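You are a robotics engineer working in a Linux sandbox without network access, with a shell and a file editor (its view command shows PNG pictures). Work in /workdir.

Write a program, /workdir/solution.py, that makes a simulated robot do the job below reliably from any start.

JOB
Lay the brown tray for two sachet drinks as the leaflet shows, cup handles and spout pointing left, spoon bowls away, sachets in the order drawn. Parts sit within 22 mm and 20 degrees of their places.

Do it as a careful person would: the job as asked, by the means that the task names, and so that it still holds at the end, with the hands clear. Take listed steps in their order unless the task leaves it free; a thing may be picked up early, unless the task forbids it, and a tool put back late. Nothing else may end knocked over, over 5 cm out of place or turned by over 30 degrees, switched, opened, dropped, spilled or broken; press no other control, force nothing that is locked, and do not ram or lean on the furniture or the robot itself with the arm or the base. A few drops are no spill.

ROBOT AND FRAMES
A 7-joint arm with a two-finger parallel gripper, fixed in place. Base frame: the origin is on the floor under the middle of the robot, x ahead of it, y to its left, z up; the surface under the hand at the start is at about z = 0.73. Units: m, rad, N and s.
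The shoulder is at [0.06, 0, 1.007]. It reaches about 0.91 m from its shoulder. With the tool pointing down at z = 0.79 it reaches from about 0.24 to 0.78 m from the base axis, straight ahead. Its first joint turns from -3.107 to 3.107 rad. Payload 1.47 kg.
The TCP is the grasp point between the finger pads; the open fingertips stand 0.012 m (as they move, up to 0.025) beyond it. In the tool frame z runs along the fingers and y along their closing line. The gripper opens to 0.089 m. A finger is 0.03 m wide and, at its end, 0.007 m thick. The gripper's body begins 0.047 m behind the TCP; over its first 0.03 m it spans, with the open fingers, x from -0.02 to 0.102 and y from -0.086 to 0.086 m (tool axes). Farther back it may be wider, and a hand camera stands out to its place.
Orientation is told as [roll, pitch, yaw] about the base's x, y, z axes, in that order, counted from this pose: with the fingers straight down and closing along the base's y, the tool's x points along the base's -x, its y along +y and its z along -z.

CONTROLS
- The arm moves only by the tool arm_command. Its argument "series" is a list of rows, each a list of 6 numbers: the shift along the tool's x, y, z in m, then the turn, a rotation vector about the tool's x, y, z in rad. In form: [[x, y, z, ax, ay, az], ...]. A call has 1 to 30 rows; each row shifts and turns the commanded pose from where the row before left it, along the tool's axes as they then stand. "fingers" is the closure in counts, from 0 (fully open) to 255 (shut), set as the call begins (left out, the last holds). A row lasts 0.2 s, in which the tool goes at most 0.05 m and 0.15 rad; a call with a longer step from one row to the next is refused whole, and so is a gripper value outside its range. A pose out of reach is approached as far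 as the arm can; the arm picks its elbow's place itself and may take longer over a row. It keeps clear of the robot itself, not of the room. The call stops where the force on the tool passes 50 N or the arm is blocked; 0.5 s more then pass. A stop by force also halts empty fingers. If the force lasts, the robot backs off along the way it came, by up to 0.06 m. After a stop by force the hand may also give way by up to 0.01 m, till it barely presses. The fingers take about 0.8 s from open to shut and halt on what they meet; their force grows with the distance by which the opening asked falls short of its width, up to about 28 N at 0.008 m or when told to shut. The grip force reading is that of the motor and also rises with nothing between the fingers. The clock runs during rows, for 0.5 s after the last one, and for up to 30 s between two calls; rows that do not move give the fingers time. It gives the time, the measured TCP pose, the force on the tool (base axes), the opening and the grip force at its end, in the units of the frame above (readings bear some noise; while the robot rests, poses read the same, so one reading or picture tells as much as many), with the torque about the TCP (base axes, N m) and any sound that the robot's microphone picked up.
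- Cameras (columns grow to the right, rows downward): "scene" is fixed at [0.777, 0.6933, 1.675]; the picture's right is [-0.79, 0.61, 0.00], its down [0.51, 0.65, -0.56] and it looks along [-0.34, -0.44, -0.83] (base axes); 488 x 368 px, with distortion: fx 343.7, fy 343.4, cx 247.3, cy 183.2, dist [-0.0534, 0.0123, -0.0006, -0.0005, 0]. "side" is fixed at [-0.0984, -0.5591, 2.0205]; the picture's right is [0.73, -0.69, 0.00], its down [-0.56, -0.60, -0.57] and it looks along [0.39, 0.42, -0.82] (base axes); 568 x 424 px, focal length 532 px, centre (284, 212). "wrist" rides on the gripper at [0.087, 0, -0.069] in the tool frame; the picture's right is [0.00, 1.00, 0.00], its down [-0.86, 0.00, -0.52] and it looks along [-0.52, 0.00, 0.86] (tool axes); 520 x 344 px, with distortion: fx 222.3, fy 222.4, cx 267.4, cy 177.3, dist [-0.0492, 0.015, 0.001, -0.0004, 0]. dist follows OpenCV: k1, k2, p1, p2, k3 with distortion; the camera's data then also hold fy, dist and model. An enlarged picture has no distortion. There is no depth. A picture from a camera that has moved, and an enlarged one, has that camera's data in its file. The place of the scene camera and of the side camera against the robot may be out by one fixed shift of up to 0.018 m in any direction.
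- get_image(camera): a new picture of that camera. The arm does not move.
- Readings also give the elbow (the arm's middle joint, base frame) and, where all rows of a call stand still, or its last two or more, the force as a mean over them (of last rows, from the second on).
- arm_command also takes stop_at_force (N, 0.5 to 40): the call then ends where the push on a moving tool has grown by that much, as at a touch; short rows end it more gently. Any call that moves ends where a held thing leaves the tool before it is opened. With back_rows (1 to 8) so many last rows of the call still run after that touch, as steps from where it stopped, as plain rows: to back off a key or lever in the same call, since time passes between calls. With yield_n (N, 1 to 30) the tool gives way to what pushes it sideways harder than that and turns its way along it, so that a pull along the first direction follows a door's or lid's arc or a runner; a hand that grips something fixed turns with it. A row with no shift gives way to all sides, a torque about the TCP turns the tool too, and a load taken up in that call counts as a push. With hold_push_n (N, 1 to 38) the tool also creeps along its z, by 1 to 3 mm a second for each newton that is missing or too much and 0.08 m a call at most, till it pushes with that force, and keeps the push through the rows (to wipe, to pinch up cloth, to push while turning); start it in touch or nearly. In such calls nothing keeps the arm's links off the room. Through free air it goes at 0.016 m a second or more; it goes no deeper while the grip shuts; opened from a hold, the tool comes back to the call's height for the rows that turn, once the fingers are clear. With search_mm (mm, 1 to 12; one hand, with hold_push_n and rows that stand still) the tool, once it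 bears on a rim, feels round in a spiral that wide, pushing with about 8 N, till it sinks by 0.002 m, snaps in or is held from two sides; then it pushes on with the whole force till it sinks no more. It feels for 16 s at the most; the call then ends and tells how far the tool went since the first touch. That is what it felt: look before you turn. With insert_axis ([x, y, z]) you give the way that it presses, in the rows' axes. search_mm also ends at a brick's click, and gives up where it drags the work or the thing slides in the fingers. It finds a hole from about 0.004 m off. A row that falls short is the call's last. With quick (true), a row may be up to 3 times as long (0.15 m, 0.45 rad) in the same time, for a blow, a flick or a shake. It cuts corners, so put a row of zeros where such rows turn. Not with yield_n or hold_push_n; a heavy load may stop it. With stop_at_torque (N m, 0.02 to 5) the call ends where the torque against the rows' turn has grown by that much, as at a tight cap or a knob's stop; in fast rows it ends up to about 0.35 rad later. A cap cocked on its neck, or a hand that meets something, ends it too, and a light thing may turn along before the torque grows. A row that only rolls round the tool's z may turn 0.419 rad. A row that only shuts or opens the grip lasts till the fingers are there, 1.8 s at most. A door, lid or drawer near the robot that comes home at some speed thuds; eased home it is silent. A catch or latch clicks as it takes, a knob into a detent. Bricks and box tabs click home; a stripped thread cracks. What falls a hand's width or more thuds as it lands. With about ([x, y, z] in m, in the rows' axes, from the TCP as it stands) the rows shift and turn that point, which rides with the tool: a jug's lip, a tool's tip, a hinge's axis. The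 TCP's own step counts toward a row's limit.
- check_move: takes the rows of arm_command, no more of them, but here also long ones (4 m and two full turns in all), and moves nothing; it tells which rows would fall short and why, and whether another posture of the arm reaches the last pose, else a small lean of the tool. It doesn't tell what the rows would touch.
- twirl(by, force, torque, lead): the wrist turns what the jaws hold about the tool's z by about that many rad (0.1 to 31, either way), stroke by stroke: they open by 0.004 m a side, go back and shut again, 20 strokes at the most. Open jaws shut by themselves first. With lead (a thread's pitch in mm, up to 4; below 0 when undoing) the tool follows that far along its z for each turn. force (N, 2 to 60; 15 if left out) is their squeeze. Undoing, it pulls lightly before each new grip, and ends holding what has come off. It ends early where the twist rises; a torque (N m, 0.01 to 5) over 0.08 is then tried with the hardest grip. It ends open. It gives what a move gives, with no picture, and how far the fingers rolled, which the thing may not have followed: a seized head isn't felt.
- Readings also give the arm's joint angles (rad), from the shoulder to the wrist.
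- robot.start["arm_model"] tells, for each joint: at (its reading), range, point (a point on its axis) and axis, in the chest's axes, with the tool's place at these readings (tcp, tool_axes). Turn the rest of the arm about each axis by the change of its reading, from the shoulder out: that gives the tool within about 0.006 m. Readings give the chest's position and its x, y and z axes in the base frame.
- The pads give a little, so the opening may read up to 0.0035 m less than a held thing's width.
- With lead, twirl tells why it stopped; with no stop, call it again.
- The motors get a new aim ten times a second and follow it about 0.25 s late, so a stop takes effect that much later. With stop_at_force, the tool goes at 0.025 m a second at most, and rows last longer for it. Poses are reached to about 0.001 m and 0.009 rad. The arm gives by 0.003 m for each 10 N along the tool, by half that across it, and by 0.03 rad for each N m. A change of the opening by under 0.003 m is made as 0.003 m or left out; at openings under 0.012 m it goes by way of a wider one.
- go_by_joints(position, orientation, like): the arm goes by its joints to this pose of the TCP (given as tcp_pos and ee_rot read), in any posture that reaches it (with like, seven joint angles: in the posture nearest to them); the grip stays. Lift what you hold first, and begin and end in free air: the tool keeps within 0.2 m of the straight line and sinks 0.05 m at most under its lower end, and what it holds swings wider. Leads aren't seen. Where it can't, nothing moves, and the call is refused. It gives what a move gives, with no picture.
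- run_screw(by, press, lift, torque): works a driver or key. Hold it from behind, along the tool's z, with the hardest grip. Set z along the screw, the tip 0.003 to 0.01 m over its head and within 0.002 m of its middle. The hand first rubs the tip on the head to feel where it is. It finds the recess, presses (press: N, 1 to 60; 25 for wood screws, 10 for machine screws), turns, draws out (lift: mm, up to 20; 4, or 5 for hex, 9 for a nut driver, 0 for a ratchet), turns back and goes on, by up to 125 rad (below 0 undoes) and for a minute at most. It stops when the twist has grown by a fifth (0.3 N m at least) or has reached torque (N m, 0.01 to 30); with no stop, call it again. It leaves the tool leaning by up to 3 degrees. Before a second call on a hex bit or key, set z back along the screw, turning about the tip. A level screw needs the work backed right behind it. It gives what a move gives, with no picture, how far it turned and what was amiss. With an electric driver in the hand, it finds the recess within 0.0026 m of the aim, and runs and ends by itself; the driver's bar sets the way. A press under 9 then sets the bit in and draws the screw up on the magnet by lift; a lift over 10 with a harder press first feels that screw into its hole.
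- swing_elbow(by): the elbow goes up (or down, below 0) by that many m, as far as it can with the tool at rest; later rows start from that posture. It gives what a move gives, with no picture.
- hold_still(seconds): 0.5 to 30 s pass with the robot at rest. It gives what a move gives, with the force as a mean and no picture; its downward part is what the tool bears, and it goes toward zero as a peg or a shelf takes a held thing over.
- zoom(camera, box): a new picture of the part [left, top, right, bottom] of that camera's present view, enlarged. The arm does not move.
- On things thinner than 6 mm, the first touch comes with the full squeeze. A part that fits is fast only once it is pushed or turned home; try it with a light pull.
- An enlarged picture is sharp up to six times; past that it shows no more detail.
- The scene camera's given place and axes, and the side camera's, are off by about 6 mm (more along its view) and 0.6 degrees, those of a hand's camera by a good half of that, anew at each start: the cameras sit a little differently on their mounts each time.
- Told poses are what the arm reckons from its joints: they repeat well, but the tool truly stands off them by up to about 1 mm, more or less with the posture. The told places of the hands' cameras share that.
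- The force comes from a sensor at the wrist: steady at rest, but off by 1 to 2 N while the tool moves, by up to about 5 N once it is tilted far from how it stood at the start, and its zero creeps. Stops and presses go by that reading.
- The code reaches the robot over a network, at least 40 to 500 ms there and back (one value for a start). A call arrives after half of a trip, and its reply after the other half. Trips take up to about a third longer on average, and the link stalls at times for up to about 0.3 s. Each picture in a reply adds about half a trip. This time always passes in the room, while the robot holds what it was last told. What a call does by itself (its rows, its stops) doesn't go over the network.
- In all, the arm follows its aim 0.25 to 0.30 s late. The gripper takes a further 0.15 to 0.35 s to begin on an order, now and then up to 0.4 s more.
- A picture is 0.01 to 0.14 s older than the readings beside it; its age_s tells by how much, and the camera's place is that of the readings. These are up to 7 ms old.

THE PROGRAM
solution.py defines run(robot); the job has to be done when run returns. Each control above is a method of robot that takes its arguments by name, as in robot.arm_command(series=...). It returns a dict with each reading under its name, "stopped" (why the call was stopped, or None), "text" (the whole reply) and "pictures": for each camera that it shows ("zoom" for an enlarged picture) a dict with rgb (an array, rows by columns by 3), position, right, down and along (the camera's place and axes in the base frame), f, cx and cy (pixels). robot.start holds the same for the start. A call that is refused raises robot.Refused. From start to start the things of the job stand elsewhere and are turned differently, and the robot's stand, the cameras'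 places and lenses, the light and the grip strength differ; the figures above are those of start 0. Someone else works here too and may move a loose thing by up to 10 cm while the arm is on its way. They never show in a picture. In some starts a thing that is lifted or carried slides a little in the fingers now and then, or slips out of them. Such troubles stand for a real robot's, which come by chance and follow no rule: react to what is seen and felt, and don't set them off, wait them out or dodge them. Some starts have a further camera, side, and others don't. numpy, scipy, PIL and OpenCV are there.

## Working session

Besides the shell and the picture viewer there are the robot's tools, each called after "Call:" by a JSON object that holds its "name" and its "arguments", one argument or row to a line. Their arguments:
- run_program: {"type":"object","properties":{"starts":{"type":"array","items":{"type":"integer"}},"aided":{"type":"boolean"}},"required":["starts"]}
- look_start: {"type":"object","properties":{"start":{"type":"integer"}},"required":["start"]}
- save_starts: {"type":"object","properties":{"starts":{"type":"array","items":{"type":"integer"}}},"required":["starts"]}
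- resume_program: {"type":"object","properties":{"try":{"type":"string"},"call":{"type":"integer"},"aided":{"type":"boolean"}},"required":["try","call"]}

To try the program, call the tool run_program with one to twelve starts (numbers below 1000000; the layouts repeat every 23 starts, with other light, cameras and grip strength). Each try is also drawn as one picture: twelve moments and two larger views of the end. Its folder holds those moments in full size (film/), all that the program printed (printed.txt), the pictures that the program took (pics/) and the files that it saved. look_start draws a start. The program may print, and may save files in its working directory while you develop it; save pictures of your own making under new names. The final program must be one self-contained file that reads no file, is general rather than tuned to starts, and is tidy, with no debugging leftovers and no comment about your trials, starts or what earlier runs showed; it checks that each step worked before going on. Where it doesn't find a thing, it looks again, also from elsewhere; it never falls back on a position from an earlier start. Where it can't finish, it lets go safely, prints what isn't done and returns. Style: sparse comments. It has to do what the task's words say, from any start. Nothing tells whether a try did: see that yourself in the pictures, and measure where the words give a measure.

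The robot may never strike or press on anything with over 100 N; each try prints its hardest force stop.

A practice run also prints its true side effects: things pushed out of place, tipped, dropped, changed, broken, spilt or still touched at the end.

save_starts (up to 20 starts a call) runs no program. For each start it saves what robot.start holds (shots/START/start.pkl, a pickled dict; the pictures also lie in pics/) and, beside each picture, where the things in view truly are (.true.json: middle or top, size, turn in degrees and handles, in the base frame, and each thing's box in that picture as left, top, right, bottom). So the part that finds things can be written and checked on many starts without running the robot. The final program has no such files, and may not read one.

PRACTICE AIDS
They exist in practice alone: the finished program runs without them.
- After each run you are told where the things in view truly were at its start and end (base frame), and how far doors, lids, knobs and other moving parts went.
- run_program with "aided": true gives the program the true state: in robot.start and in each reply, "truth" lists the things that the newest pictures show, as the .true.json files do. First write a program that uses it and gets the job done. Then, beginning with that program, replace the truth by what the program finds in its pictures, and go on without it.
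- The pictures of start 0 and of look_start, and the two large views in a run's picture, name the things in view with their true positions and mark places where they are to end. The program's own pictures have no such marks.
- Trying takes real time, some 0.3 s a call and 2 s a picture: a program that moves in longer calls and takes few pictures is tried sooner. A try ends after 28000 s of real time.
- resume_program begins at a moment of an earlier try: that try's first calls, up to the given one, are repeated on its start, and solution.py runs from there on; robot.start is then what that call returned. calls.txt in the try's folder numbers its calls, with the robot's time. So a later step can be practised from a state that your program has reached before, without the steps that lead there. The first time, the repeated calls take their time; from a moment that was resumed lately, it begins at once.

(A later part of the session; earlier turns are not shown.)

```bash
cd /workdir && cat src/d_arm.py src/e_eyes.py src/f_plan.py
```

```text
# Motion

class Arm:
    def __init__(self, robot):
        self.robot, self.model = robot, Kinematics(robot.start)
        self.read(robot.start)
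        self.trail = [(self.p, self.R)]

    def read(self, reply):
        self.p, self.q = np.array(reply['tcp_pos']), np.array(reply['joint angles'])
        self.R = Rotation.from_euler('xyz', reply['ee_rot']).as_matrix() @ TOOL_DOWN
        self.width = reply['width']
        return not reply.get('stopped')

    def move(self, points, axes=None, step=0.035, **options):
        """Goes straight from point to point; tells whether the tool got there."""
        way = list(zip(points, [self.R] * len(points) if axes is None else axes))
        rows, marks, p, R = [], [], self.p, self.R
        for leg, (p_next, R_next) in enumerate(way):
            spin = rotvec(R.T @ R_next)
            n = int(max(norm(p_next - p) / step, norm(spin) / 0.13)) + 1
            rows += [np.r_[(p_next - p) @ R @ turn(spin * i / n), spin] / n for i in range(n)]
            marks += [(p + (p_next - p) * (i + 0.5) / n, leg) for i in range(n)]
            p, R = p_next, R_next
        calls = np.array_split(np.array(rows), (len(rows) + 29) // 30)
        arrived = all(self.read(self.robot.arm_command(series=series.tolist(), **options)) for series in calls)
        self.trail += way if arrived else way[:min(marks, key=lambda mark: norm(mark[0] - self.p))[1]]
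        return arrived

    def back_up(self, keep=1, **options):
        """Goes back the way it came, to the last of the first `keep` poses since it travelled."""
        self.move(*zip(*self.trail[keep - 1:][::-1]), **options)
        del self.trail[keep:]

    def rise(self):
        self.move([self.p + max(0.05, HOVER - self.p[2]) * UP], step=0.015)

    def feel(self, points, axes=None, force=5, step=0.005):
        """Goes slowly and stops at a touch."""
        return self.move(points, axes, step, stop_at_force=force)

    def grip(self, width):
        counts = int(np.interp(width, [0, 0.0192, 0.044, OPEN], [255, 200, 128, 0]))
        self.read(self.robot.arm_command(series=[[0] * 6] * 2, fingers=counts))
        return self.width

    def swing(self, q, splits=2):
        """Goes by the joints; a swing that is refused is tried in halves."""
        (p,), (R,), _, _ = self.model.forward(q[None])
        angles = Rotation.from_matrix(R @ TOOL_DOWN).as_euler('xyz')
        try:
            return self.read(self.robot.go_by_joints(position=p.tolist(), orientation=angles.tolist(), like=q.tolist()))
        except self.robot.Refused:
            return splits > 0 and all(self.swing(stop, splits - 1) for stop in ((self.q + q) / 2, q))

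    def room(self, q, balls, things, held=None):
        """The clearance of the hand and the forearm in many postures."""
        p, R, joints, _ = self.model.forward(q)
        forearm = np.linspace(joints[:, 3], joints[:, 5], 6, axis=1)
        forearm = np.concatenate([forearm, np.full((len(q), 6, 1), 0.07)], axis=2)
        return clearance(np.concatenate([posed(balls, p, R), forearm], axis=1), things, held)

    def rate(self, paths, R, balls, things, held=None):
        """For many short paths: a cost that grows as reach and room get tight, and the first postures.

        A part is approached by touch, so there a path that may graze something is a last resort.
        """
        n, k = paths.shape[:2]
        ends = self.model.inverse(paths[:, [0, -1]].reshape(-1, 3), np.repeat(R, 2, axis=0))
        q, reached = ends[0].reshape(n, 2, 7), ends[1].reshape(n, 2).all(axis=1)
        good = np.nonzero(reached & (np.abs(q[:, 0] - q[:, 1]).max(axis=1) < 1.2) & (q[..., 1].min(axis=1) > -0.6))[0]
        balls = np.broadcast_to(balls, (n, *balls.shape[-2:]))[good]
        gap = self.room(q[good, 1], balls, things, held)
        for i in range(k - 1):
            gap = np.minimum(gap, clearance(posed(balls, paths[good, i], R[good]), things, held))
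        cost, tightness = np.full(n, np.inf), 3 * np.maximum(0, 1 - gap / 0.008) ** 2 + 9 * (gap < 0)
        cost[good] = np.where(gap > (-0.004 if held else 0), tightness, np.inf) - 10 * gap
        return cost + 0.1 * np.abs(q[:, 0, 6]) + 0.2 * np.abs(q[:, 0, 4]), q[:, 0]

    def travel(self, q, things):
        """Swings the empty hand to a posture, drawing the arm in on the way where that keeps it clear."""
        balls = hand(self.width)
        wanted = min(0.025, self.room(np.array([self.q, q]), balls, things).min() - 0.003)
        for tuck, stops in itertools.product((0, 0.15, 0.3, 0.5, 0.8), ([(self.q + q) / 2], [self.q, q])):
            stops = [np.r_[s[0], max(s[1] - tuck, min(s[1], -0.4)), s[2:]] for s in stops] if tuck else []
            way = np.linspace([self.q, *stops], [*stops, q], 25).reshape(-1, 7)
            if self.room(way, balls, things).min() > wanted:
                break
        else:
            raise Trouble('no free way for the hand')
        if not all(self.swing(stop) for stop in [*stops, q]):
            raise Trouble('the arm was stopped on its way')
        self.trail = [(self.p, self.R)]

    def carry_way(self, start, R_start, end, R_end, balls, things):
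        """A low and free way for a held part that turns it about the vertical; None if there is none."""
        change = Rotation.from_matrix(R_end @ R_start.T).as_quat()
        twist = wrap(2 * np.arctan2(change[2], change[3]))
        rest = rotvec(R_start.T @ rz(-twist) @ R_end)
        share = np.linspace(0, 1, 21)
        flat = np.array([start, end]) * [1, 1, 0]
        middle = flat.mean(axis=0)
        vias = [[middle]] + [[[x, y, 0] for y in ys] for ys in (middle[1:2], flat[:1, 1], flat[:, 1]) for x in (0.52, 0.45, 0.38)]
        spins = (twist, twist - np.copysign(2 * PI, twist))
        for rise in np.arange(0.04, 0.21, 0.02):
            for via, spin in itertools.product(vias, spins):
                corners = np.vstack([flat[0], via, flat[1]]) + (max(start[2], end[2]) + rise) * UP
                run = np.r_[0, np.cumsum(norm(np.diff(corners, axis=0)) + 1e-4)]
                points = np.column_stack([np.interp(share * run[-1], run, c) for c in corners.T])
                axes = rz(share * spin) @ R_start @ turn(np.outer(share, rest))
                if clearance(posed(balls, points, axes), things).min() < 0.014:
                    continue
                q, reached = self.model.inverse(points, axes)
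                if reached.all() and np.abs(np.diff(q, axis=0)).max() < 0.6 and self.room(q, balls, things).min() > 0.01:
                    return points, axes
        return None


# Seeing

class View:
    def __init__(self, picture):
        logs = np.log(cv2.GaussianBlur(picture['rgb'].astype(np.float32), (0, 0), 0.8) + 6)
        self.colours = logs @ np.float32([[0, 0, 1], [1, -1, -1], [0, 1, 0]])
        self.p, self.R = np.array(picture['position']), np.column_stack([picture[k] for k in ('right', 'down', 'along')])
        self.f, self.centre = picture['f'], np.array([picture['cx'], picture['cy']])


def grid(middle, reach, step):
    """Places on a level around a point."""
    x, y = np.meshgrid(*[np.arange(-r, r + step / 2, step) for r in np.broadcast_to(reach, 2)])
    return middle + np.column_stack([x.ravel(), y.ravel(), 0 * x.ravel()])


def poses(places, axes):
    """Every place with each of the axes."""
    return np.repeat(places, len(axes), axis=0), np.tile(np.float32(axes), (len(places), 1, 1))


class Eyes:
    """Fits the looks of things to pictures."""

    def __init__(self):
        self.mount = np.zeros(6)
        self.table = np.zeros(3, np.float32)
        self.dice = np.random.default_rng(0)

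    def project(self, view, points):
        p, R = view.p + view.R @ self.mount[:3], view.R @ turn(self.mount[3:])
        v = (points - p.astype(points.dtype)) @ R.astype(points.dtype)
        return v[..., :2] * (view.f / np.maximum(v[..., 2:], 0.01)) + view.centre.astype(points.dtype)

    def sample(self, view, points):
        """The colours at rows of points; not a number outside the picture."""
        pixels = self.project(view, np.float32(points))
        return cv2.remap(view.colours, np.float32(pixels), None, cv2.INTER_LINEAR, borderValue=(np.nan,) * 3) - self.table

    def score(self, views, kind, p, R, gap, every=1):
        """For many poses, from 0 to 1: how well the colours, and the steps `gap` to either side of the edges, fit."""
        if len(p) > 20000:
            halves = zip(np.array_split(p, 2), np.array_split(R, 2))
            return np.hstack([self.score(views, kind, *half, gap, every) for half in halves])
        tests, spots = kind.edges[::every], kind.patches[::every]
        p, axes = np.float32(p)[:, None], np.float32(R).transpose(0, 2, 1)
        points, normals, inner = tests[:, :3] @ axes + p, tests[:, 3:6] @ axes, spots[:, :3] @ axes + p
        fits = []
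        for view in views:
            at = points
            if tests[:, 10].any():
                facing = ((np.float32(view.p) - points) * normals).sum(axis=-1) > 0
                at = points - (facing * tests[:, 10])[..., None] * axes[:, 2:]
            step = (self.sample(view, at - gap * normals) - self.sample(view, at + gap * normals)) * tests[:, 6:9]
            step = np.where(tests[:, 9] > 0, step.sum(axis=-1), norm(step))
            off = (self.sample(view, inner) - spots[:, 3:6]) / spots[:, 6:]
            fits.append(np.hstack([step / (1 + np.abs(step)), 1 / (1 + (off ** 2).sum(axis=-1) ** 2)]))
        fit = np.nansum(fits, axis=0) / np.maximum(1, np.isfinite(fits).sum(axis=0))
        return fit[:, :len(tests)].mean(axis=1) * (0.2 + 0.8 * fit[:, len(tests):].mean(axis=1))

    def refine(self, views, thing, loose=False):
        """Climbs to the best fit nearby; the thing slides on its level unless it is `loose`."""
        kind, p, R = thing.kind, thing.p, thing.R
        free = [1, 1, loose, loose, loose, kind.turns != ROUND or loose and R[2, 2] < 0.9]
        moves = np.array(list(itertools.product(*[(0, -1, 1) if f else (0,) for f in free])), float)
        gaps = np.array(kind.gaps)
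        for gap, step in [*zip(gaps, gaps / 2), (gaps[-1], gaps[-1] / 5)]:
            spins = turn(moves[:, 3:] * step / kind.radius)
            for _ in range(12):
                places = p + R @ kind.middle + step * moves[:, :3] - spins @ R @ kind.middle
                scores = self.score(views, kind, places, spins @ R, float(gap))
                best = scores.argmax()
                p, R = places[best], spins[best] @ R
                if best == 0:
                    break
        return Thing(kind, p, Rotation.from_matrix(R).as_matrix(), scores[best])

    def search(self, views, kind, p, R, count=3, **options):
        """The best fits that grow from a great many poses, the best first."""
        if len(p) > 600:
            keep = np.argsort(-self.score(views, kind, p, R, kind.gaps[0], every=3))[:np.clip(len(p) // 25, 600, 6000)]
            p, R = p[keep], R[keep]
        scores, found = self.score(views, kind, p, R, kind.gaps[0]), []
        while len(found) < count and np.isfinite(scores.max()):
            best = scores.argmax()
            axes = rz(around(48 if kind in (CUP, POT) else 1)) @ R[best]
            spun = self.score(views, kind, *poses(p[[best]], axes), 0.002)
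            found.append(self.refine(views, Thing(kind, p[best], axes[spun.argmax()]), **options))
            scores[(norm(p - p[best]) < 0.012) & (R[:, :, 2] @ R[best, :, 2] > 0.9)] = -np.inf
        return sorted(found, key=lambda thing: -thing.score)

    def roam(self, views, kind, point, reach, twins, n=100000):
        """The best fit in any attitude near a point: of random poses, the better ones are scattered ever more finely."""
        dice, rests = self.dice, turn(np.array(kind.rests, float))
        R = rz(dice.uniform(0, 2 * PI, n)) @ turn(dice.normal(0, 0.15, (n, 3))) @ dice.choice(rests, n)
        middles = np.r_[point[:2], TABLE + 0.06] + dice.uniform(-1, 1, (n, 3)) * [*np.broadcast_to(reach, 2), 0.06]
        for gap in np.geomspace(0.008, 0.002, 12):
            p = middles - R @ kind.middle
            scores = self.score(views, kind, p, R, float(gap), every=3 if gap > 0.005 else 1)
            scores -= sum(twin.covers(p) for twin in twins) + (p[:, 2] < TABLE - 0.01)
            best = np.repeat(np.argsort(-scores)[:1000], 12)
            middles = middles[best] + dice.normal(0, 0.5 * gap, (len(best), 3))
            R = turn(dice.normal(0, 0.5 * gap / kind.radius, (len(best), 3))) @ R[best]
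        return self.refine(views, Thing(kind, middles[0] - R[0] @ kind.middle, R[0]), loose=True)

    def calibrate(self, views, lid):
        """Finds how the camera truly sits on the hand: so that all views agree on where a lid is."""
        middle = lid.kind.middle
        for _ in range(2):
            fits = [self.search([v], lid.kind, *poses(grid(lid.p, 0.02, 0.002), [lid.R]), count=1)[0] for v in views]
            seen = [(v, self.project(v, fit.world(middle))) for v, fit in zip(views, fits) if fit.score > 0.35]

            def misses(x):
                self.mount, lid.p[:2] = x[:6], x[6:]
                errors = [(self.project(v, lid.world(middle)) - pixel) / v.f / 0.001 for v, pixel in seen]
                return np.r_[np.ravel(errors), x[:3] / 0.006, x[3:6] / 0.008]

            misses(least_squares(misses, np.r_[self.mount, lid.p[:2]], loss='soft_l1', x_scale=0.001).x)
        return len(seen) >= 5


# Choosing how to take a part and how to set it down

@dataclass
class Plan:
    grip: Grip
    posture: np.ndarray
    R: np.ndarray
    approach: np.ndarray
    pull: np.ndarray
    carry: tuple
    lower: tuple
    leave: np.ndarray


def ways_down(kind, grip, goal):
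    """Ways to set a part down: the TCP's points and axes, the way out of the open fingers, and a cost."""
    if kind is SPOON and not goal.fallen:
        return spoon_ways_down(grip, goal)
    if kind is SPOON and goal.R[2, 0] > 0.5:
        # It is let go steeply, with its handle in the beaker, and falls into its lean.
        goal = Thing(kind, goal.p - 0.02 * heading(goal.yaw) + 0.073 * UP, tip(0.34, goal.yaw) @ goal.R)
    shifts, tilts = np.zeros((1, 3)), np.eye(3)[None]
    if kind in SACHETS.values() and not goal.fallen:
        # One corner dips into the slot, finds its end, and the sachet then straightens up against it.
        tilts = turn(np.outer([0.28, 0.28, 0.28, 0, 0], Y))
        shifts = np.array([[26, 0, 34], [26, 0, 22], [32.5, 0, 22], [35.5, 0, 21], [34.3, 0, 0]]) / 1000 - tilts @ (0.0325 * X)
    return [(goal.p + (shifts + tilts @ grip.p) @ F.T, F @ tilts @ grip.R, F @ grip.back, 0.0)
            for F in goal.R @ rz(around(kind.turns))]


def spoon_ways_down(grip, goal):
    """The handle's end meets the tray first; the bowl then comes down on an arc, pivoting between the pads."""
    R = grip.R @ turn(-grip.skew * X)
    p, slope, ways = R @ (grip.p @ grip.R), np.arccos(-R[2, 2]), []
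    end = goal.world([-SPOON_HANDLE, 0, 0]) * [1, 1, 0] + (TRAY_FLOOR + 0.005) * UP
    for tilt in np.radians([48, 40, 32, 24, 16]):
        if 0 <= slope - tilt < 1.12:
            F = goal.R @ turn((tilt - slope) * Y)
            rises = np.linspace(max(slope - tilt, 0.06), 0.06, 8)
            arc = end + SPOON_HANDLE * np.column_stack([np.cos(rises), 0 * rises, np.sin(rises)]) @ goal.R.T
            ways.append((arc + F @ p, np.tile(F @ R, (8, 1, 1)), np.zeros(3), slope - tilt))
    return ways


def ways_up(part, p, R):
    """Poses over which the carrying can begin; the part may lean toward the robot as it rises, to stay in reach."""
    pivot = p - 0.09 * part.R[:, 0] if part.kind is SPOON else part.p
    return [(pivot + F @ (p - pivot), F @ R) for F in tip([0, 0.15, 0.3], azimuth(p))]


def make_plan(arm, part, goal, things, failed):
    """The cheapest way to take the part to its goal, if any; grips like those that have `failed` cost more."""
    kind = part.kind
    grips = toppled_pot_grips() if kind is POT and part.R[2, 2] < 0.5 else kind.grips
    if kind is SPOON or kind in SACHETS.values():
        grips = [grip.above(ground(part.p, things), part) for grip in grips]
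    others = [t for t in things if t is not part]
    R = part.R @ np.array([g.R for g in grips])
    spots, backs = part.world([g.p for g in grips]), np.array([g.back for g in grips]) @ part.R.T
    hands = np.array([hand(g.opening) for g in grips])
    outside = spots + backs
    hover = outside + np.maximum(0.03, HOVER - outside[:, 2:]) * UP
    approaches = np.stack([hover, (hover + outside) / 2, outside + 0.015 * UP, outside, spots], axis=1)
    costs, postures = arm.rate(approaches, R, hands, things, part)
    costs += [g.cost for g in grips] + 0.1 * np.abs(postures - arm.q).max(axis=1)
    for grip in failed:
        costs += [2 / (1 + 3 * np.linalg.norm(g.R - grip.R)) for g in grips]

    usable = [i for i in np.argsort(costs) if np.isfinite(costs[i])]
    for first in range(0, len(usable), 10):
        options = [(i, *way) for i in usable[first:first + 10] for way in ways_down(kind, grips[i], goal)]
        if not options:
            continue
        index, lowers, axes, outs, extra = map(np.array, zip(*options))
        leaves = (lowers[:, -1] + outs)[:, None] + np.outer([0.002, 0.03, 0.07], UP)
        paths = np.concatenate([leaves[:, ::-1], lowers[:, :1], lowers[:, -1:]], axis=1)
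        total, down = arm.rate(paths, axes[:, -1], np.array([hand(grips[i].release) for i in index]), others)
        total += costs[index] + extra + 0.1 * np.abs(down - postures[index]).max(axis=1)
        for j in [j for j in np.argsort(total) if np.isfinite(total[j])][:6]:
            i = index[j]
            if clearance(posed(hand(grips[i].width), lowers[j], axes[j]), others).min() < 0:
                continue
            load = np.vstack([s.balls() for s in kind.solids])
            load = np.vstack([load, load - [0, 0, kind.sag, 0]])
            load[:, :3] = (load[:, :3] - grips[i].p) @ grips[i].R
            load = np.vstack([hand(grips[i].width), load])
            out = part.R @ grips[i].pull
            pull = spots[i] + (out if unit(out + 1e-9)[2] > 0.7 else norm(out) * UP)
            for start in ways_up(part, pull, R[i]):
                carry = arm.carry_way(*start, lowers[j, 0], axes[j, 0], load, others)
                if carry:
                    return Plan(grips[i], postures[i], R[i], approaches[i], pull, carry, (lowers[j], axes[j]), leaves[j, 0])
    return None
```

```bash
cd /workdir && cat src/g_scene.py src/h_job.py
```

```text
# Keeping track of the things

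GLIMPSED, FOUND, SURE = 0.18, 0.28, 0.45
# The three sachets in the leaflet's picture of the finished tray, from the left, and the colours printed for the flavours
DRAWN_AT = np.array([[0, 144, 114.5], [0, 133.5, 111.5], [0, 123, 109]]) / 1000 @ turn(-LEAFLET_LEAN * Y)
PRINTED = {'orange': (-0.53, -0.13, 0.29), 'lemon': (-0.25, -0.4, 0.03), 'berry': (-0.84, 0.61, 0.21)}


class Scene:
    def __init__(self, robot, arm):
        self.robot, self.arm, self.eyes = robot, arm, Eyes()
        self.lens = View(robot.start['pictures']['wrist'])
        self.eye, self.eye_axes = (self.lens.p - arm.p) @ arm.R, arm.R.T @ self.lens.R
        self.things = []

    def all(self, kind):
        return sorted((t for t in self.things if t.kind is kind), key=lambda t: -t.p[1])

    def riders(self, base):
        return [t for t in self.things if base.kind in t.kind.seats and base.covers(t.p) and t.p[2] > base.p[2] + 0.002]

    def snap(self, point, radius):
        """An enlarged picture around a point, from where the hand is."""
        v = ((point - self.arm.p) @ self.arm.R - self.eye) @ self.eye_axes
        scale, size = self.lens.f / max(v[2], 0.05), np.array(self.lens.colours.shape[1::-1])
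        half = np.clip(1.1 * radius * scale / size[1], 0.085, 0.3) * size
        middle = np.clip(scale * v[:2] + self.lens.centre, half, size - half)
        reply = self.robot.zoom(camera='wrist', box=np.r_[middle - half, middle + half].astype(int).tolist())
        return View(reply['pictures']['zoom'])

    def aim(self, point, distance=0.3, slant=0.0, towards=(0.0,), sides=around(12)):
        """Brings the camera over a point, looking down or with a slant to one of some headings, as near as it can."""
        ray = self.eye_axes @ unit(np.array([0, -0.35, 1]))
        leans = np.array([0, 0.15, 0.3, 0.45, 0.6, 0.75, -0.15, -0.3])
        wanted = np.array([tip(slant, way) @ tool(side, np.arccos(ray[2]), side) for way in towards for side in sides])
        R = (tip(leans, azimuth(point - self.arm.model.shoulder))[:, None] @ wanted).reshape(-1, 3, 3)
        for stretch in (1, 1.3, 0.8, 1.6):
            p = point - R @ (self.eye + stretch * distance * ray)
            cost, q = self.arm.rate(p[:, None], R, hand(self.arm.width) + [0, 0, 0, 0.02], self.things)
            cost += 6 * np.repeat(np.abs(leans), len(wanted)) + 0.2 * np.abs(q - self.arm.q).max(axis=1)
            if np.isfinite(cost.min()):
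                return self.arm.travel(q[cost.argmin()], self.things)
        raise Trouble('no place to look from')

    def look(self, point, radius, *aiming, **options):
        self.aim(point, *aiming, **options)
        return self.snap(point, radius)

    def sweep(self, shift=0.0):
        """Views of the whole table, each with the point in its middle."""
        points = [np.array([0.54 + shift / 3, y + shift, TABLE]) for y in (0.56, 0.28, 0, -0.28, -0.56)]
        return [(self.look(point, 0.3, 0.58, sides=(PI / 2, -PI / 2)), point) for point in points]

    def at_hand(self, places):
        """Which places lie on this job's part of the table."""
        return np.all([places[..., 0] > 0.15, *(np.abs(places[..., 1] - tray.p[1]) < 0.7 for tray in self.all(TRAY))], axis=0)

    def resting(self, thing, middle, reach):
        """The poses near a point in which a thing may rest: on the table, or on or in another thing."""
        kind, places = thing.kind, grid(np.r_[middle[:2], TABLE], reach, 1.15 * thing.kind.gaps[0])
        free = self.at_hand(places)
        for other in sorted(self.things, key=lambda t: t.p[2]):
            if other.kind in kind.seats:
                places[other.covers(places), 2] = other.p[2] + kind.seats[other.kind]
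            elif other is not thing and kind not in other.kind.seats:
                free &= ~other.covers(places)
        if kind is not SPOON:
            return poses(places[free], rz(np.array(kind.yaws)))
        lying = poses(places[free] + 0.01 * UP, rz(kind.yaws) @ turn(-0.055 * Y))
        yaws = np.tile(around(90), 3)
        bowls = self.all(BEAKER)[0].p + np.repeat([0.047, 0.052, 0.057], 90)[:, None] * heading(yaws) + 0.125 * UP
        return np.vstack([lying[0], bowls]), np.vstack([lying[1], np.float32(rz(yaws) @ SPOON_LEAN)])

    def search(self, views, thing, middle, reach):
        """Fits for a thing near a point, save those that are its twin."""
        p, R = self.resting(thing, middle, reach)
        fits = self.eyes.search(views, thing.kind, p, R, loose=thing.kind is SPOON) if len(p) else []
        for guise in FALLEN.get(thing.kind, [thing.kind]) if thing.fallen else ():
            fits.append(self.eyes.roam(views, guise, middle, reach, self.twins(thing)))
            fits[-1].score -= 0.08 * (thing.kind not in SACHETS.values())
        return [fit for fit in fits if self.apart(fit, thing) and self.at_hand(fit.p)]

    def twins(self, thing):
        return [twin for twin in self.all(thing.kind) if twin is not thing]

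    def apart(self, fit, thing):
        return not any(twin.covers(fit.p) for twin in self.twins(thing))

    def candidates(self, sweep, thing):
        fits = [fit for view, point in sweep for fit in self.search([view], thing, point, (0.38, 0.2))]
        if thing.kind in (TRAY, LEAFLET):
            fits = [self.eyes.refine([view for view, _ in sweep], fit) for fit in fits]
        fits.sort(key=lambda fit: -fit.score)
        return [fit for i, fit in enumerate(fits) if all(norm(fit.p - better.p) > 0.05 for better in fits[:i])]

    def fit(self, views, thing, guess):
        """The pose that the views bear out best. A thing is taken to have stayed, and to stand level, unless they object."""
        fits = [self.eyes.refine(views, guess, loose=thing.kind is SPOON)]
        fits[0].score *= self.apart(fits[0], thing)
        if thing.kind is not SPOON or fits[0].score < SURE:
            fits += self.search(views, thing, guess.p, 0.12)
        for fit in fits:
            fit.score += 0.05 * fit.near(guess, 0.012, 0.3)
        best = max(fits, key=lambda fit: fit.score)
        if thing.kind is SPOON:
            return self.face(views, best)
        if thing.kind.grips:
            loose = self.eyes.refine(views, best, loose=True)
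            tilted, raised = loose.R[2, 2] < np.cos(0.08), loose.p[2] > best.p[2] + 0.002
            loose.score -= 0.005 if thing.kind in LIDS and tilted else 0.15
            if loose.score > best.score and (tilted or raised):
                return loose
        return best

    def face(self, views, spoon):
        """Turns a spoon's fit over if need be.

        Hollow side up, a leaning spoon's tip is darker than its neck, and a lying spoon's rim is well off the ground.
        """
        ends = spoon.world([[(x, y, 0) for y in (-0.003, 0, 0.003)] for x in (0.021, -0.021)])
        at_tip, at_neck = self.eyes.sample(views[0], ends)[..., 0].mean(axis=1)
        hollow_up = at_tip < at_neck if spoon.R[2, 0] > 0.5 else spoon.p[2] > ground(spoon.p, self.things) + 0.0055
        if hollow_up == (spoon.R[2, 2] > 0):
            return spoon
        return self.eyes.refine(views, Thing(SPOON, spoon.p, spoon.R @ turn(PI * X)), loose=True)

    def settle(self, thing, fit):
        """Takes on a new pose; what stands on the thing or in it goes along."""
        change = rz(thing.offset(fit)[1])
        for rider in self.riders(thing):
            rider.p, rider.R = fit.p + change @ (rider.p - thing.p), change @ rider.R
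        thing.p, thing.R, thing.score = fit.p, fit.R, fit.score

    def examine(self, thing, guess):
        """The best fit from two sides, near where a thing may be."""
        kind = thing.kind
        radius, distance = (0.26, 0.55) if kind is TRAY else (0.11, 0.3)
        slants = (0.35, 0.7) if kind in SACHETS.values() else (0, 0.3 if kind is TRAY else 0.55)
        for _ in range(3):
            point = guess.world(kind.middle)
            facing = azimuth(point) if len(kind.yaws) == 1 else guess.yaw + PI / 2 * (kind in (RACK, HOLDER))
            views = [self.look(point, radius, distance, slant, facing + np.array([PI, -PI]) / 2) for slant in slants]
            fit = self.fit(views, thing, guess)
            if fit.score < GLIMPSED or fit.near(guess, 0.05, 0.6):
                break
            guess = fit
        if self.riders(thing) and fit.near(thing, 0.012, 0.3):
            fit.score += FOUND - GLIMPSED
        return fit

    def inspect(self, thing):
        """Brings a thing's pose up to date. Where it is gone it may have fallen, and the whole table is searched for it."""
        best = self.examine(thing, thing)
        if best.score < (SURE if thing.fallen or thing.kind in LIDS else FOUND):
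            thing.score, thing.fallen = 0.0, bool(thing.kind.grips)
            afar = (guess for shift in (0.1, -0.1) for guess in self.candidates(self.sweep(shift), thing)[:3])
            for guess in itertools.chain([thing], afar):
                best = max(best, self.examine(thing, guess), key=lambda fit: fit.score)
                if best.score > SURE:
                    break
        if best.score < FOUND:
            raise Trouble(f'the {thing.kind.name} is nowhere to be seen')
        if not (thing.kind is TRAY and best.near(thing, 0.005, 0.02)):
            self.settle(thing, best)

    def still_there(self, part):
        """A last look with the fingers round the part. Spoons, sachets and toppled things show too little from there."""
        if part.kind is SPOON or part.kind in SACHETS.values() or part.R[2, 2] < 0.5:
            return True
        view = self.snap(part.world(part.kind.middle), 0.08)
        best = self.eyes.search([view], part.kind, *poses(grid(part.p, 0.036, 0.003), [part.R]))[0]
        return best.score > 0.1 and norm(best.p - part.p) < 0.005

    def survey(self, shift):
        """Finds every thing from afar, sets the camera's place right, then looks at each thing from near by."""
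        sweep = self.sweep(shift)
        self.things, self.eyes = [], Eyes()
        bare = np.vstack([grid([0.55, y, TABLE], (0.25, 0.12), 0.01) for y in (-0.38, 0.38)])
        self.eyes.table = np.nanmedian(np.hstack([self.eyes.sample(view, bare[None]) for view, _ in sweep])[0], axis=0)
        for kind in (TRAY, LEAFLET, CUP, CUP, SAUCER, SAUCER, POT_LID, BOWL_LID, POT, RACK, BEAKER, BOWL, HOLDER):
            fits = self.candidates(sweep, Thing(kind, np.zeros(3), np.eye(3)))
            if not fits or kind in (TRAY, LEAFLET) and fits[0].score < GLIMPSED:
                raise Trouble(f'the {kind.name} is nowhere to be seen')
            self.things.append(fits[0])
        (lid,), (beaker,), (holder,) = map(self.all, (BOWL_LID, BEAKER, HOLDER))
        self.calibrate(lid)
        for thing in self.things[:2]:
            self.settle(thing, self.eyes.refine([view for view, _ in sweep], thing))
        for thing in self.things[2:]:
            self.inspect(thing)
        for kind, base in [(SPOON, beaker), (SPOON, beaker), *((kind, holder) for kind in SACHETS.values())]:
            self.things.append(Thing(kind, base.p + (0.1 if kind is SPOON else 0.004) * UP, base.R))
            self.inspect(self.things[-1])

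    def calibrate(self, lid):
        for _ in range(3):
            self.inspect(lid)
            lid.p[2], lid.R = TABLE, np.eye(3)
            point, views = lid.world(lid.kind.middle), []
            outward = azimuth(point)
            for side, aside, distance, slant in ((0, 0, 0.45, 0), (0, 0, 0.28, 0.6), (0, 0, 0.28, -0.6), (0, 0.09, 0.25, 0),
                                                 (0, -0.09, 0.25, 0), (2.1, 0.09, 0.25, 0), (2.1, -0.09, 0.25, 0),
                                                 (-2.1, 0.09, 0.25, 0), (-2.1, -0.09, 0.25, 0)):
                with suppress(Trouble):
                    beside = point + aside * heading(outward + side + PI / 2)
                    self.aim(beside, distance, slant, [outward + PI / 2], [outward + side])
                    views.append(self.snap(point, 0.05))
            if self.eyes.calibrate(views, lid):
                return
        raise Trouble('the camera could not be calibrated')

    def read_leaflet(self):
        """The flavours in the order drawn, from the left."""
        leaflet = self.all(LEAFLET)[0]
        shifts = grid(np.zeros(3), 0.012, 0.001)[:, ::-1] @ turn(-LEAFLET_LEAN * Y)
        spots, orders = leaflet.world(DRAWN_AT + shifts[:, None]), list(itertools.permutations(PRINTED))
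        for slant, aside in ((0.5, 0), (0.7, 0.4), (0.7, -0.4), (0.3, 0)):
            view = self.look(leaflet.world(DRAWN_AT[1]), 0.05, slant=slant, towards=[leaflet.yaw + aside])
            colours = self.eyes.sample(view, spots)
            misfits = [np.nanmin(norm((colours - [PRINTED[f] for f in order]) * [0.2, 1, 2]).sum(axis=1)) for order in orders]
            best, second = np.argsort(misfits)[:2]
            if misfits[best] < 0.75 * misfits[second]:
                return orders[best]
        raise Trouble('the leaflet could not be read')


# The job

@dataclass(eq=False)
class Step:
    """A part belongs at `spot` (mm ahead, to the left and up) from its base, turned by `yaw` against the tray."""
    stage: int
    name: str
    part: Thing
    base: Thing
    spot: tuple
    yaw: float = 0.0
    tries: int = 0
    troubles: int = 0
    failures: list = field(default_factory=list)


class Job:
    def __init__(self, robot):
        self.robot, self.arm = robot, Arm(robot)
        self.scene = Scene(robot, self.arm)
        self.steps, self.spots = [], []

    def list_steps(self):
        """The leaflet's second and third steps. A spoon that is easy to lay goes to the tight place by the rim."""
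        scene = self.scene
        (tray,), (rack,), (pot,), (bowl,) = map(scene.all, (TRAY, RACK, POT, BOWL))
        saucers, cups = scene.all(SAUCER), scene.all(CUP)
        spoons = sorted(scene.all(SPOON), key=lambda spoon: -spoon.R[2, 2])
        sachets = [scene.all(SACHETS[flavour])[0] for flavour in scene.read_leaflet()]
        return [Step(2, 'right spoon', spoons[0], tray, (14, -176, 15)),
                Step(2, 'left spoon', spoons[1], tray, (14, 34, 15)),
                Step(2, 'left saucer', saucers[0], tray, (-58, 137, 5)),
                Step(2, 'right saucer', saucers[1], tray, (-58, -73, 5)),
                Step(2, 'sugar bowl', bowl, tray, (95, -172, 5)),
                Step(2, 'pot', pot, tray, (88, -45, 5), PI / 2),
                Step(2, 'rack', rack, tray, (86, 143, 5)),
                Step(3, 'left cup', cups[0], saucers[0], (0, 0, 5), PI / 2),
                Step(3, 'right cup', cups[1], saucers[1], (0, 0, 5), PI / 2),
                Step(3, 'sugar lid', scene.all(BOWL_LID)[0], bowl, (0, 0, 49)),
                Step(3, 'pot lid', scene.all(POT_LID)[0], pot, (0, 0, 86)),
                *(Step(3, sachet.kind.name, sachet, rack, (0, 32 - 32 * i, 4)) for i, sachet in enumerate(sachets))]

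    def goal(self, step):
        facing = self.scene.all(TRAY)[0].yaw
        if step.base.kind is RACK:
            facing += wrap(step.base.yaw - facing, PI)
        return Thing(step.part.kind, step.base.p + rz(facing) @ step.spot / 1000, rz(facing + step.yaw))

    def stopovers(self, part):
        """Where a part can be put for a better grip: back in the beaker or holder, or on the roomiest bare spot."""
        kind, others = part.kind, [t for t in self.scene.things if t is not part and t.kind is not TRAY]
        (beaker,), (holder,) = map(self.scene.all, (BEAKER, HOLDER))
        if kind in SACHETS.values():
            for slot in holder.world([(0, y, 0.004) for y in (-0.032, 0.032, 0)]):
                if all(norm(t.p - slot) > 0.015 for t in [*others, part] if t is not holder):
                    yield Thing(kind, slot, holder.R)
        if kind is SPOON and part.R[2, 2] < 0:
            for roll, yaw in itertools.product((0, PI), (PI, PI / 2, -PI / 2)):
                R = rz(yaw) @ SPOON_LEAN @ turn(roll * X)
                yield Thing(kind, beaker.p + 0.052 * heading(yaw) + 0.125 * UP, R, fallen=True)
        spot = max(self.spots, key=lambda p: min(0.15, *(norm((t.p - p)[:2]) for t in others)) - 0.05 * norm(part.p - p))
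        for yaw, (height, attitude) in itertools.product((PI / 2, -PI / 2, 0, PI), kind.lies):
            R = rz(azimuth(spot) + PI + yaw) @ attitude
            yield Thing(kind, spot + height * UP - R @ kind.middle * [1, 1, 0], R, fallen=True)

    def route(self, step, failed):
        """A plan to the part's place, or else to a stopover from where it can go on; and where that plan ends."""
        part, goal, things = step.part, self.goal(step), self.scene.things
        if plan := make_plan(self.arm, part, goal, things, failed):
            return plan, goal
        onward = [goal]
        for stop in self.stopovers(part) if part.fallen or step.troubles > 2 else ():
            there = [stop if t is part else t for t in things]
            if any(make_plan(self.arm, stop, target, there, []) for target in onward[:3]):
                if plan := make_plan(self.arm, part, stop, things, failed):
                    return plan, stop
                onward.append(stop)
        raise Trouble('no way to move it')

    def sits(self, step):
        part, goal = step.part, self.goal(step)
        slack, rise, tilt, least = (0.005, 0.003, 0.07, SURE) if part.kind in LIDS else (0.014, 0.008, 0.25, 0)
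        slack += 0.005 * bool(self.scene.riders(part))
        level = part.p[2] - goal.p[2] < rise and part.R[2, 2] > np.cos(tilt)
        return part.score > least and level and part.near(goal, slack, 0.24)

    def take(self, part, plan, check):
        arm, grip = self.arm, plan.grip
        arm.grip(grip.opening)
        arm.travel(plan.posture, self.scene.things)
        arm.feel(plan.approach[2:], [plan.R] * 3, step=0.004)
        if norm(arm.p - plan.approach[-1]) > 0.004:
            trouble = 'the fingers met something'
        elif check and not self.scene.still_there(part):
            trouble = 'it has been moved'
        elif not grip.holds(arm.grip(0)) or arm.width > grip.width + 0.006:
            trouble = 'the grip missed'
            arm.grip(grip.opening)
        else:
            return
        arm.back_up(step=0.01)
        raise Trouble(trouble)

    def bring(self, part, plan, goal):
        """Carries the held part over and sets it down by touch; where its way is barred, it is put back."""
        arm, taken = self.arm, len(self.arm.trail)
        (points, axes), (lower, lower_axes) = plan.carry, plan.lower
        legs = np.array_split(np.arange(1, len(points)), 4 if part.kind is SAUCER else 1)
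        if (arm.move([plan.pull, points[0]], [plan.R, axes[0]], step=0.015)
                and all(plan.grip.holds(arm.width) and arm.move(points[leg], axes[leg]) for leg in legs)
                and arm.feel([lower[0] + (0.012 + part.kind.sag) * UP], lower_axes[:1])):
            arm.feel(lower, lower_axes, force=18 if part.kind in (SAUCER, CUP) else 7, step=0.003)
        arrived = norm(arm.p - lower[-1]) < 0.015
        if arm.width < EMPTY or not (arrived or plan.grip.holds(arm.width)):
            self.lost(part, plan)
        if not arrived:
            arm.back_up(min(taken + 2, len(arm.trail)), step=0.02)
            arm.back_up(taken, step=0.004, stop_at_force=7)
            arm.grip(plan.grip.opening)
            arm.back_up(step=0.01)
            raise Trouble('its way was barred')
        arm.grip(plan.grip.release)
        arm.move([plan.leave + arm.p - lower[-1]], step=0.008)
        arm.rise()
        part.p, part.R, part.score, part.fallen = goal.p, goal.R, 0.0, goal.fallen

    def lost(self, part, plan):
        """Notes where a part has slipped; if it still hangs by an edge, it is let down there."""
        arm, grip = self.arm, plan.grip
        carried = arm.R @ grip.R.T
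        part.p, part.score, part.fallen = np.r_[(arm.p - carried @ grip.p)[:2], TABLE], 0.0, True
        hanging = arm.grip(0) > EMPTY
        if hanging:
            arm.feel([np.r_[arm.p[:2], plan.approach[-1, 2] + 0.01]], force=7)
        arm.grip(grip.opening)
        if hanging:
            arm.feel([arm.p + carried @ grip.back])
        arm.rise()
        raise Trouble('it slipped in the fingers')

    def set_aside(self, part):
        self.scene.inspect(part)
        for stop in self.stopovers(part):
            if plan := make_plan(self.arm, part, stop, self.scene.things, []):
                self.take(part, plan, check=False)
                self.bring(part, plan, stop)
                return self.scene.inspect(part)
        raise Trouble(f'the {part.kind.name} is in its way')

    def lay(self, step):
        scene, part = self.scene, step.part
        scene.inspect(step.base)
        if self.waits(step):
            return
        if part.kind is SPOON:
            for neighbour in scene.all(BEAKER) + scene.all(SPOON):
                if neighbour is not part and norm((neighbour.p - part.p)[:2]) < 0.07:
                    scene.inspect(neighbour)
        scene.inspect(part)
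        if self.sits(step):
            return
        for rider in [other.part for other in self.steps if other.base is part]:
            if part.covers(rider.p) or self.goal(step).covers(rider.p):
                return self.set_aside(rider)
        failed = [grip for p, grip in step.failures if norm(p - part.p) < 0.004]
        plan, goal = self.route(step, failed)
        step.failures.append((part.p, plan.grip))
        self.take(part, plan, check=not failed)
        self.bring(part, plan, goal)
        scene.inspect(part)

    def undone(self):
        return [step for step in self.steps if not self.sits(step)]

    def waits(self, step):
        return any(other.part is step.base for other in self.undone())

    def next_step(self):
        """Stage by stage; within a stage, a part that will not go now gets further turns after the others."""
        ready = [step for step in self.undone() if step.tries < 12 and not self.waits(step)]
        return min(ready, key=lambda step: (step.stage, step.troubles // 3), default=None)

    def prepare(self):
        for shift in (0, 0.1, -0.1):
            try:
                self.scene.survey(shift)
                self.steps = self.list_steps()
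                self.spots = [t.p + 0.005 * UP * (t.kind is TRAY) for t in self.scene.things if t.kind in (TRAY, SAUCER, CUP)]
                return
            except Trouble as trouble:
                print(f'Survey: {trouble}')
        raise Trouble('nothing is laid')

    def finish(self):
        """Works through the steps, then looks at everything once more and mends what is amiss."""
        while self.next_step():
            while step := self.next_step():
                step.tries += 1
                try:
                    self.lay(step)
                except Trouble as trouble:
                    step.troubles += 1
                    print(f'{step.name}: {trouble}')
            for thing in self.scene.all(TRAY) + [step.part for step in self.steps if self.sits(step)]:
                with suppress(Trouble):
                    self.scene.inspect(thing)
        if self.undone():
            raise Trouble('not laid: ' + ', '.join(step.name for step in self.undone()))


def run(robot):
    job = Job(robot)
    try:
        job.prepare()
        job.finish()
        print('The tray is laid.')
    except Trouble as trouble:
        print(f'Not finished: {trouble}')
```

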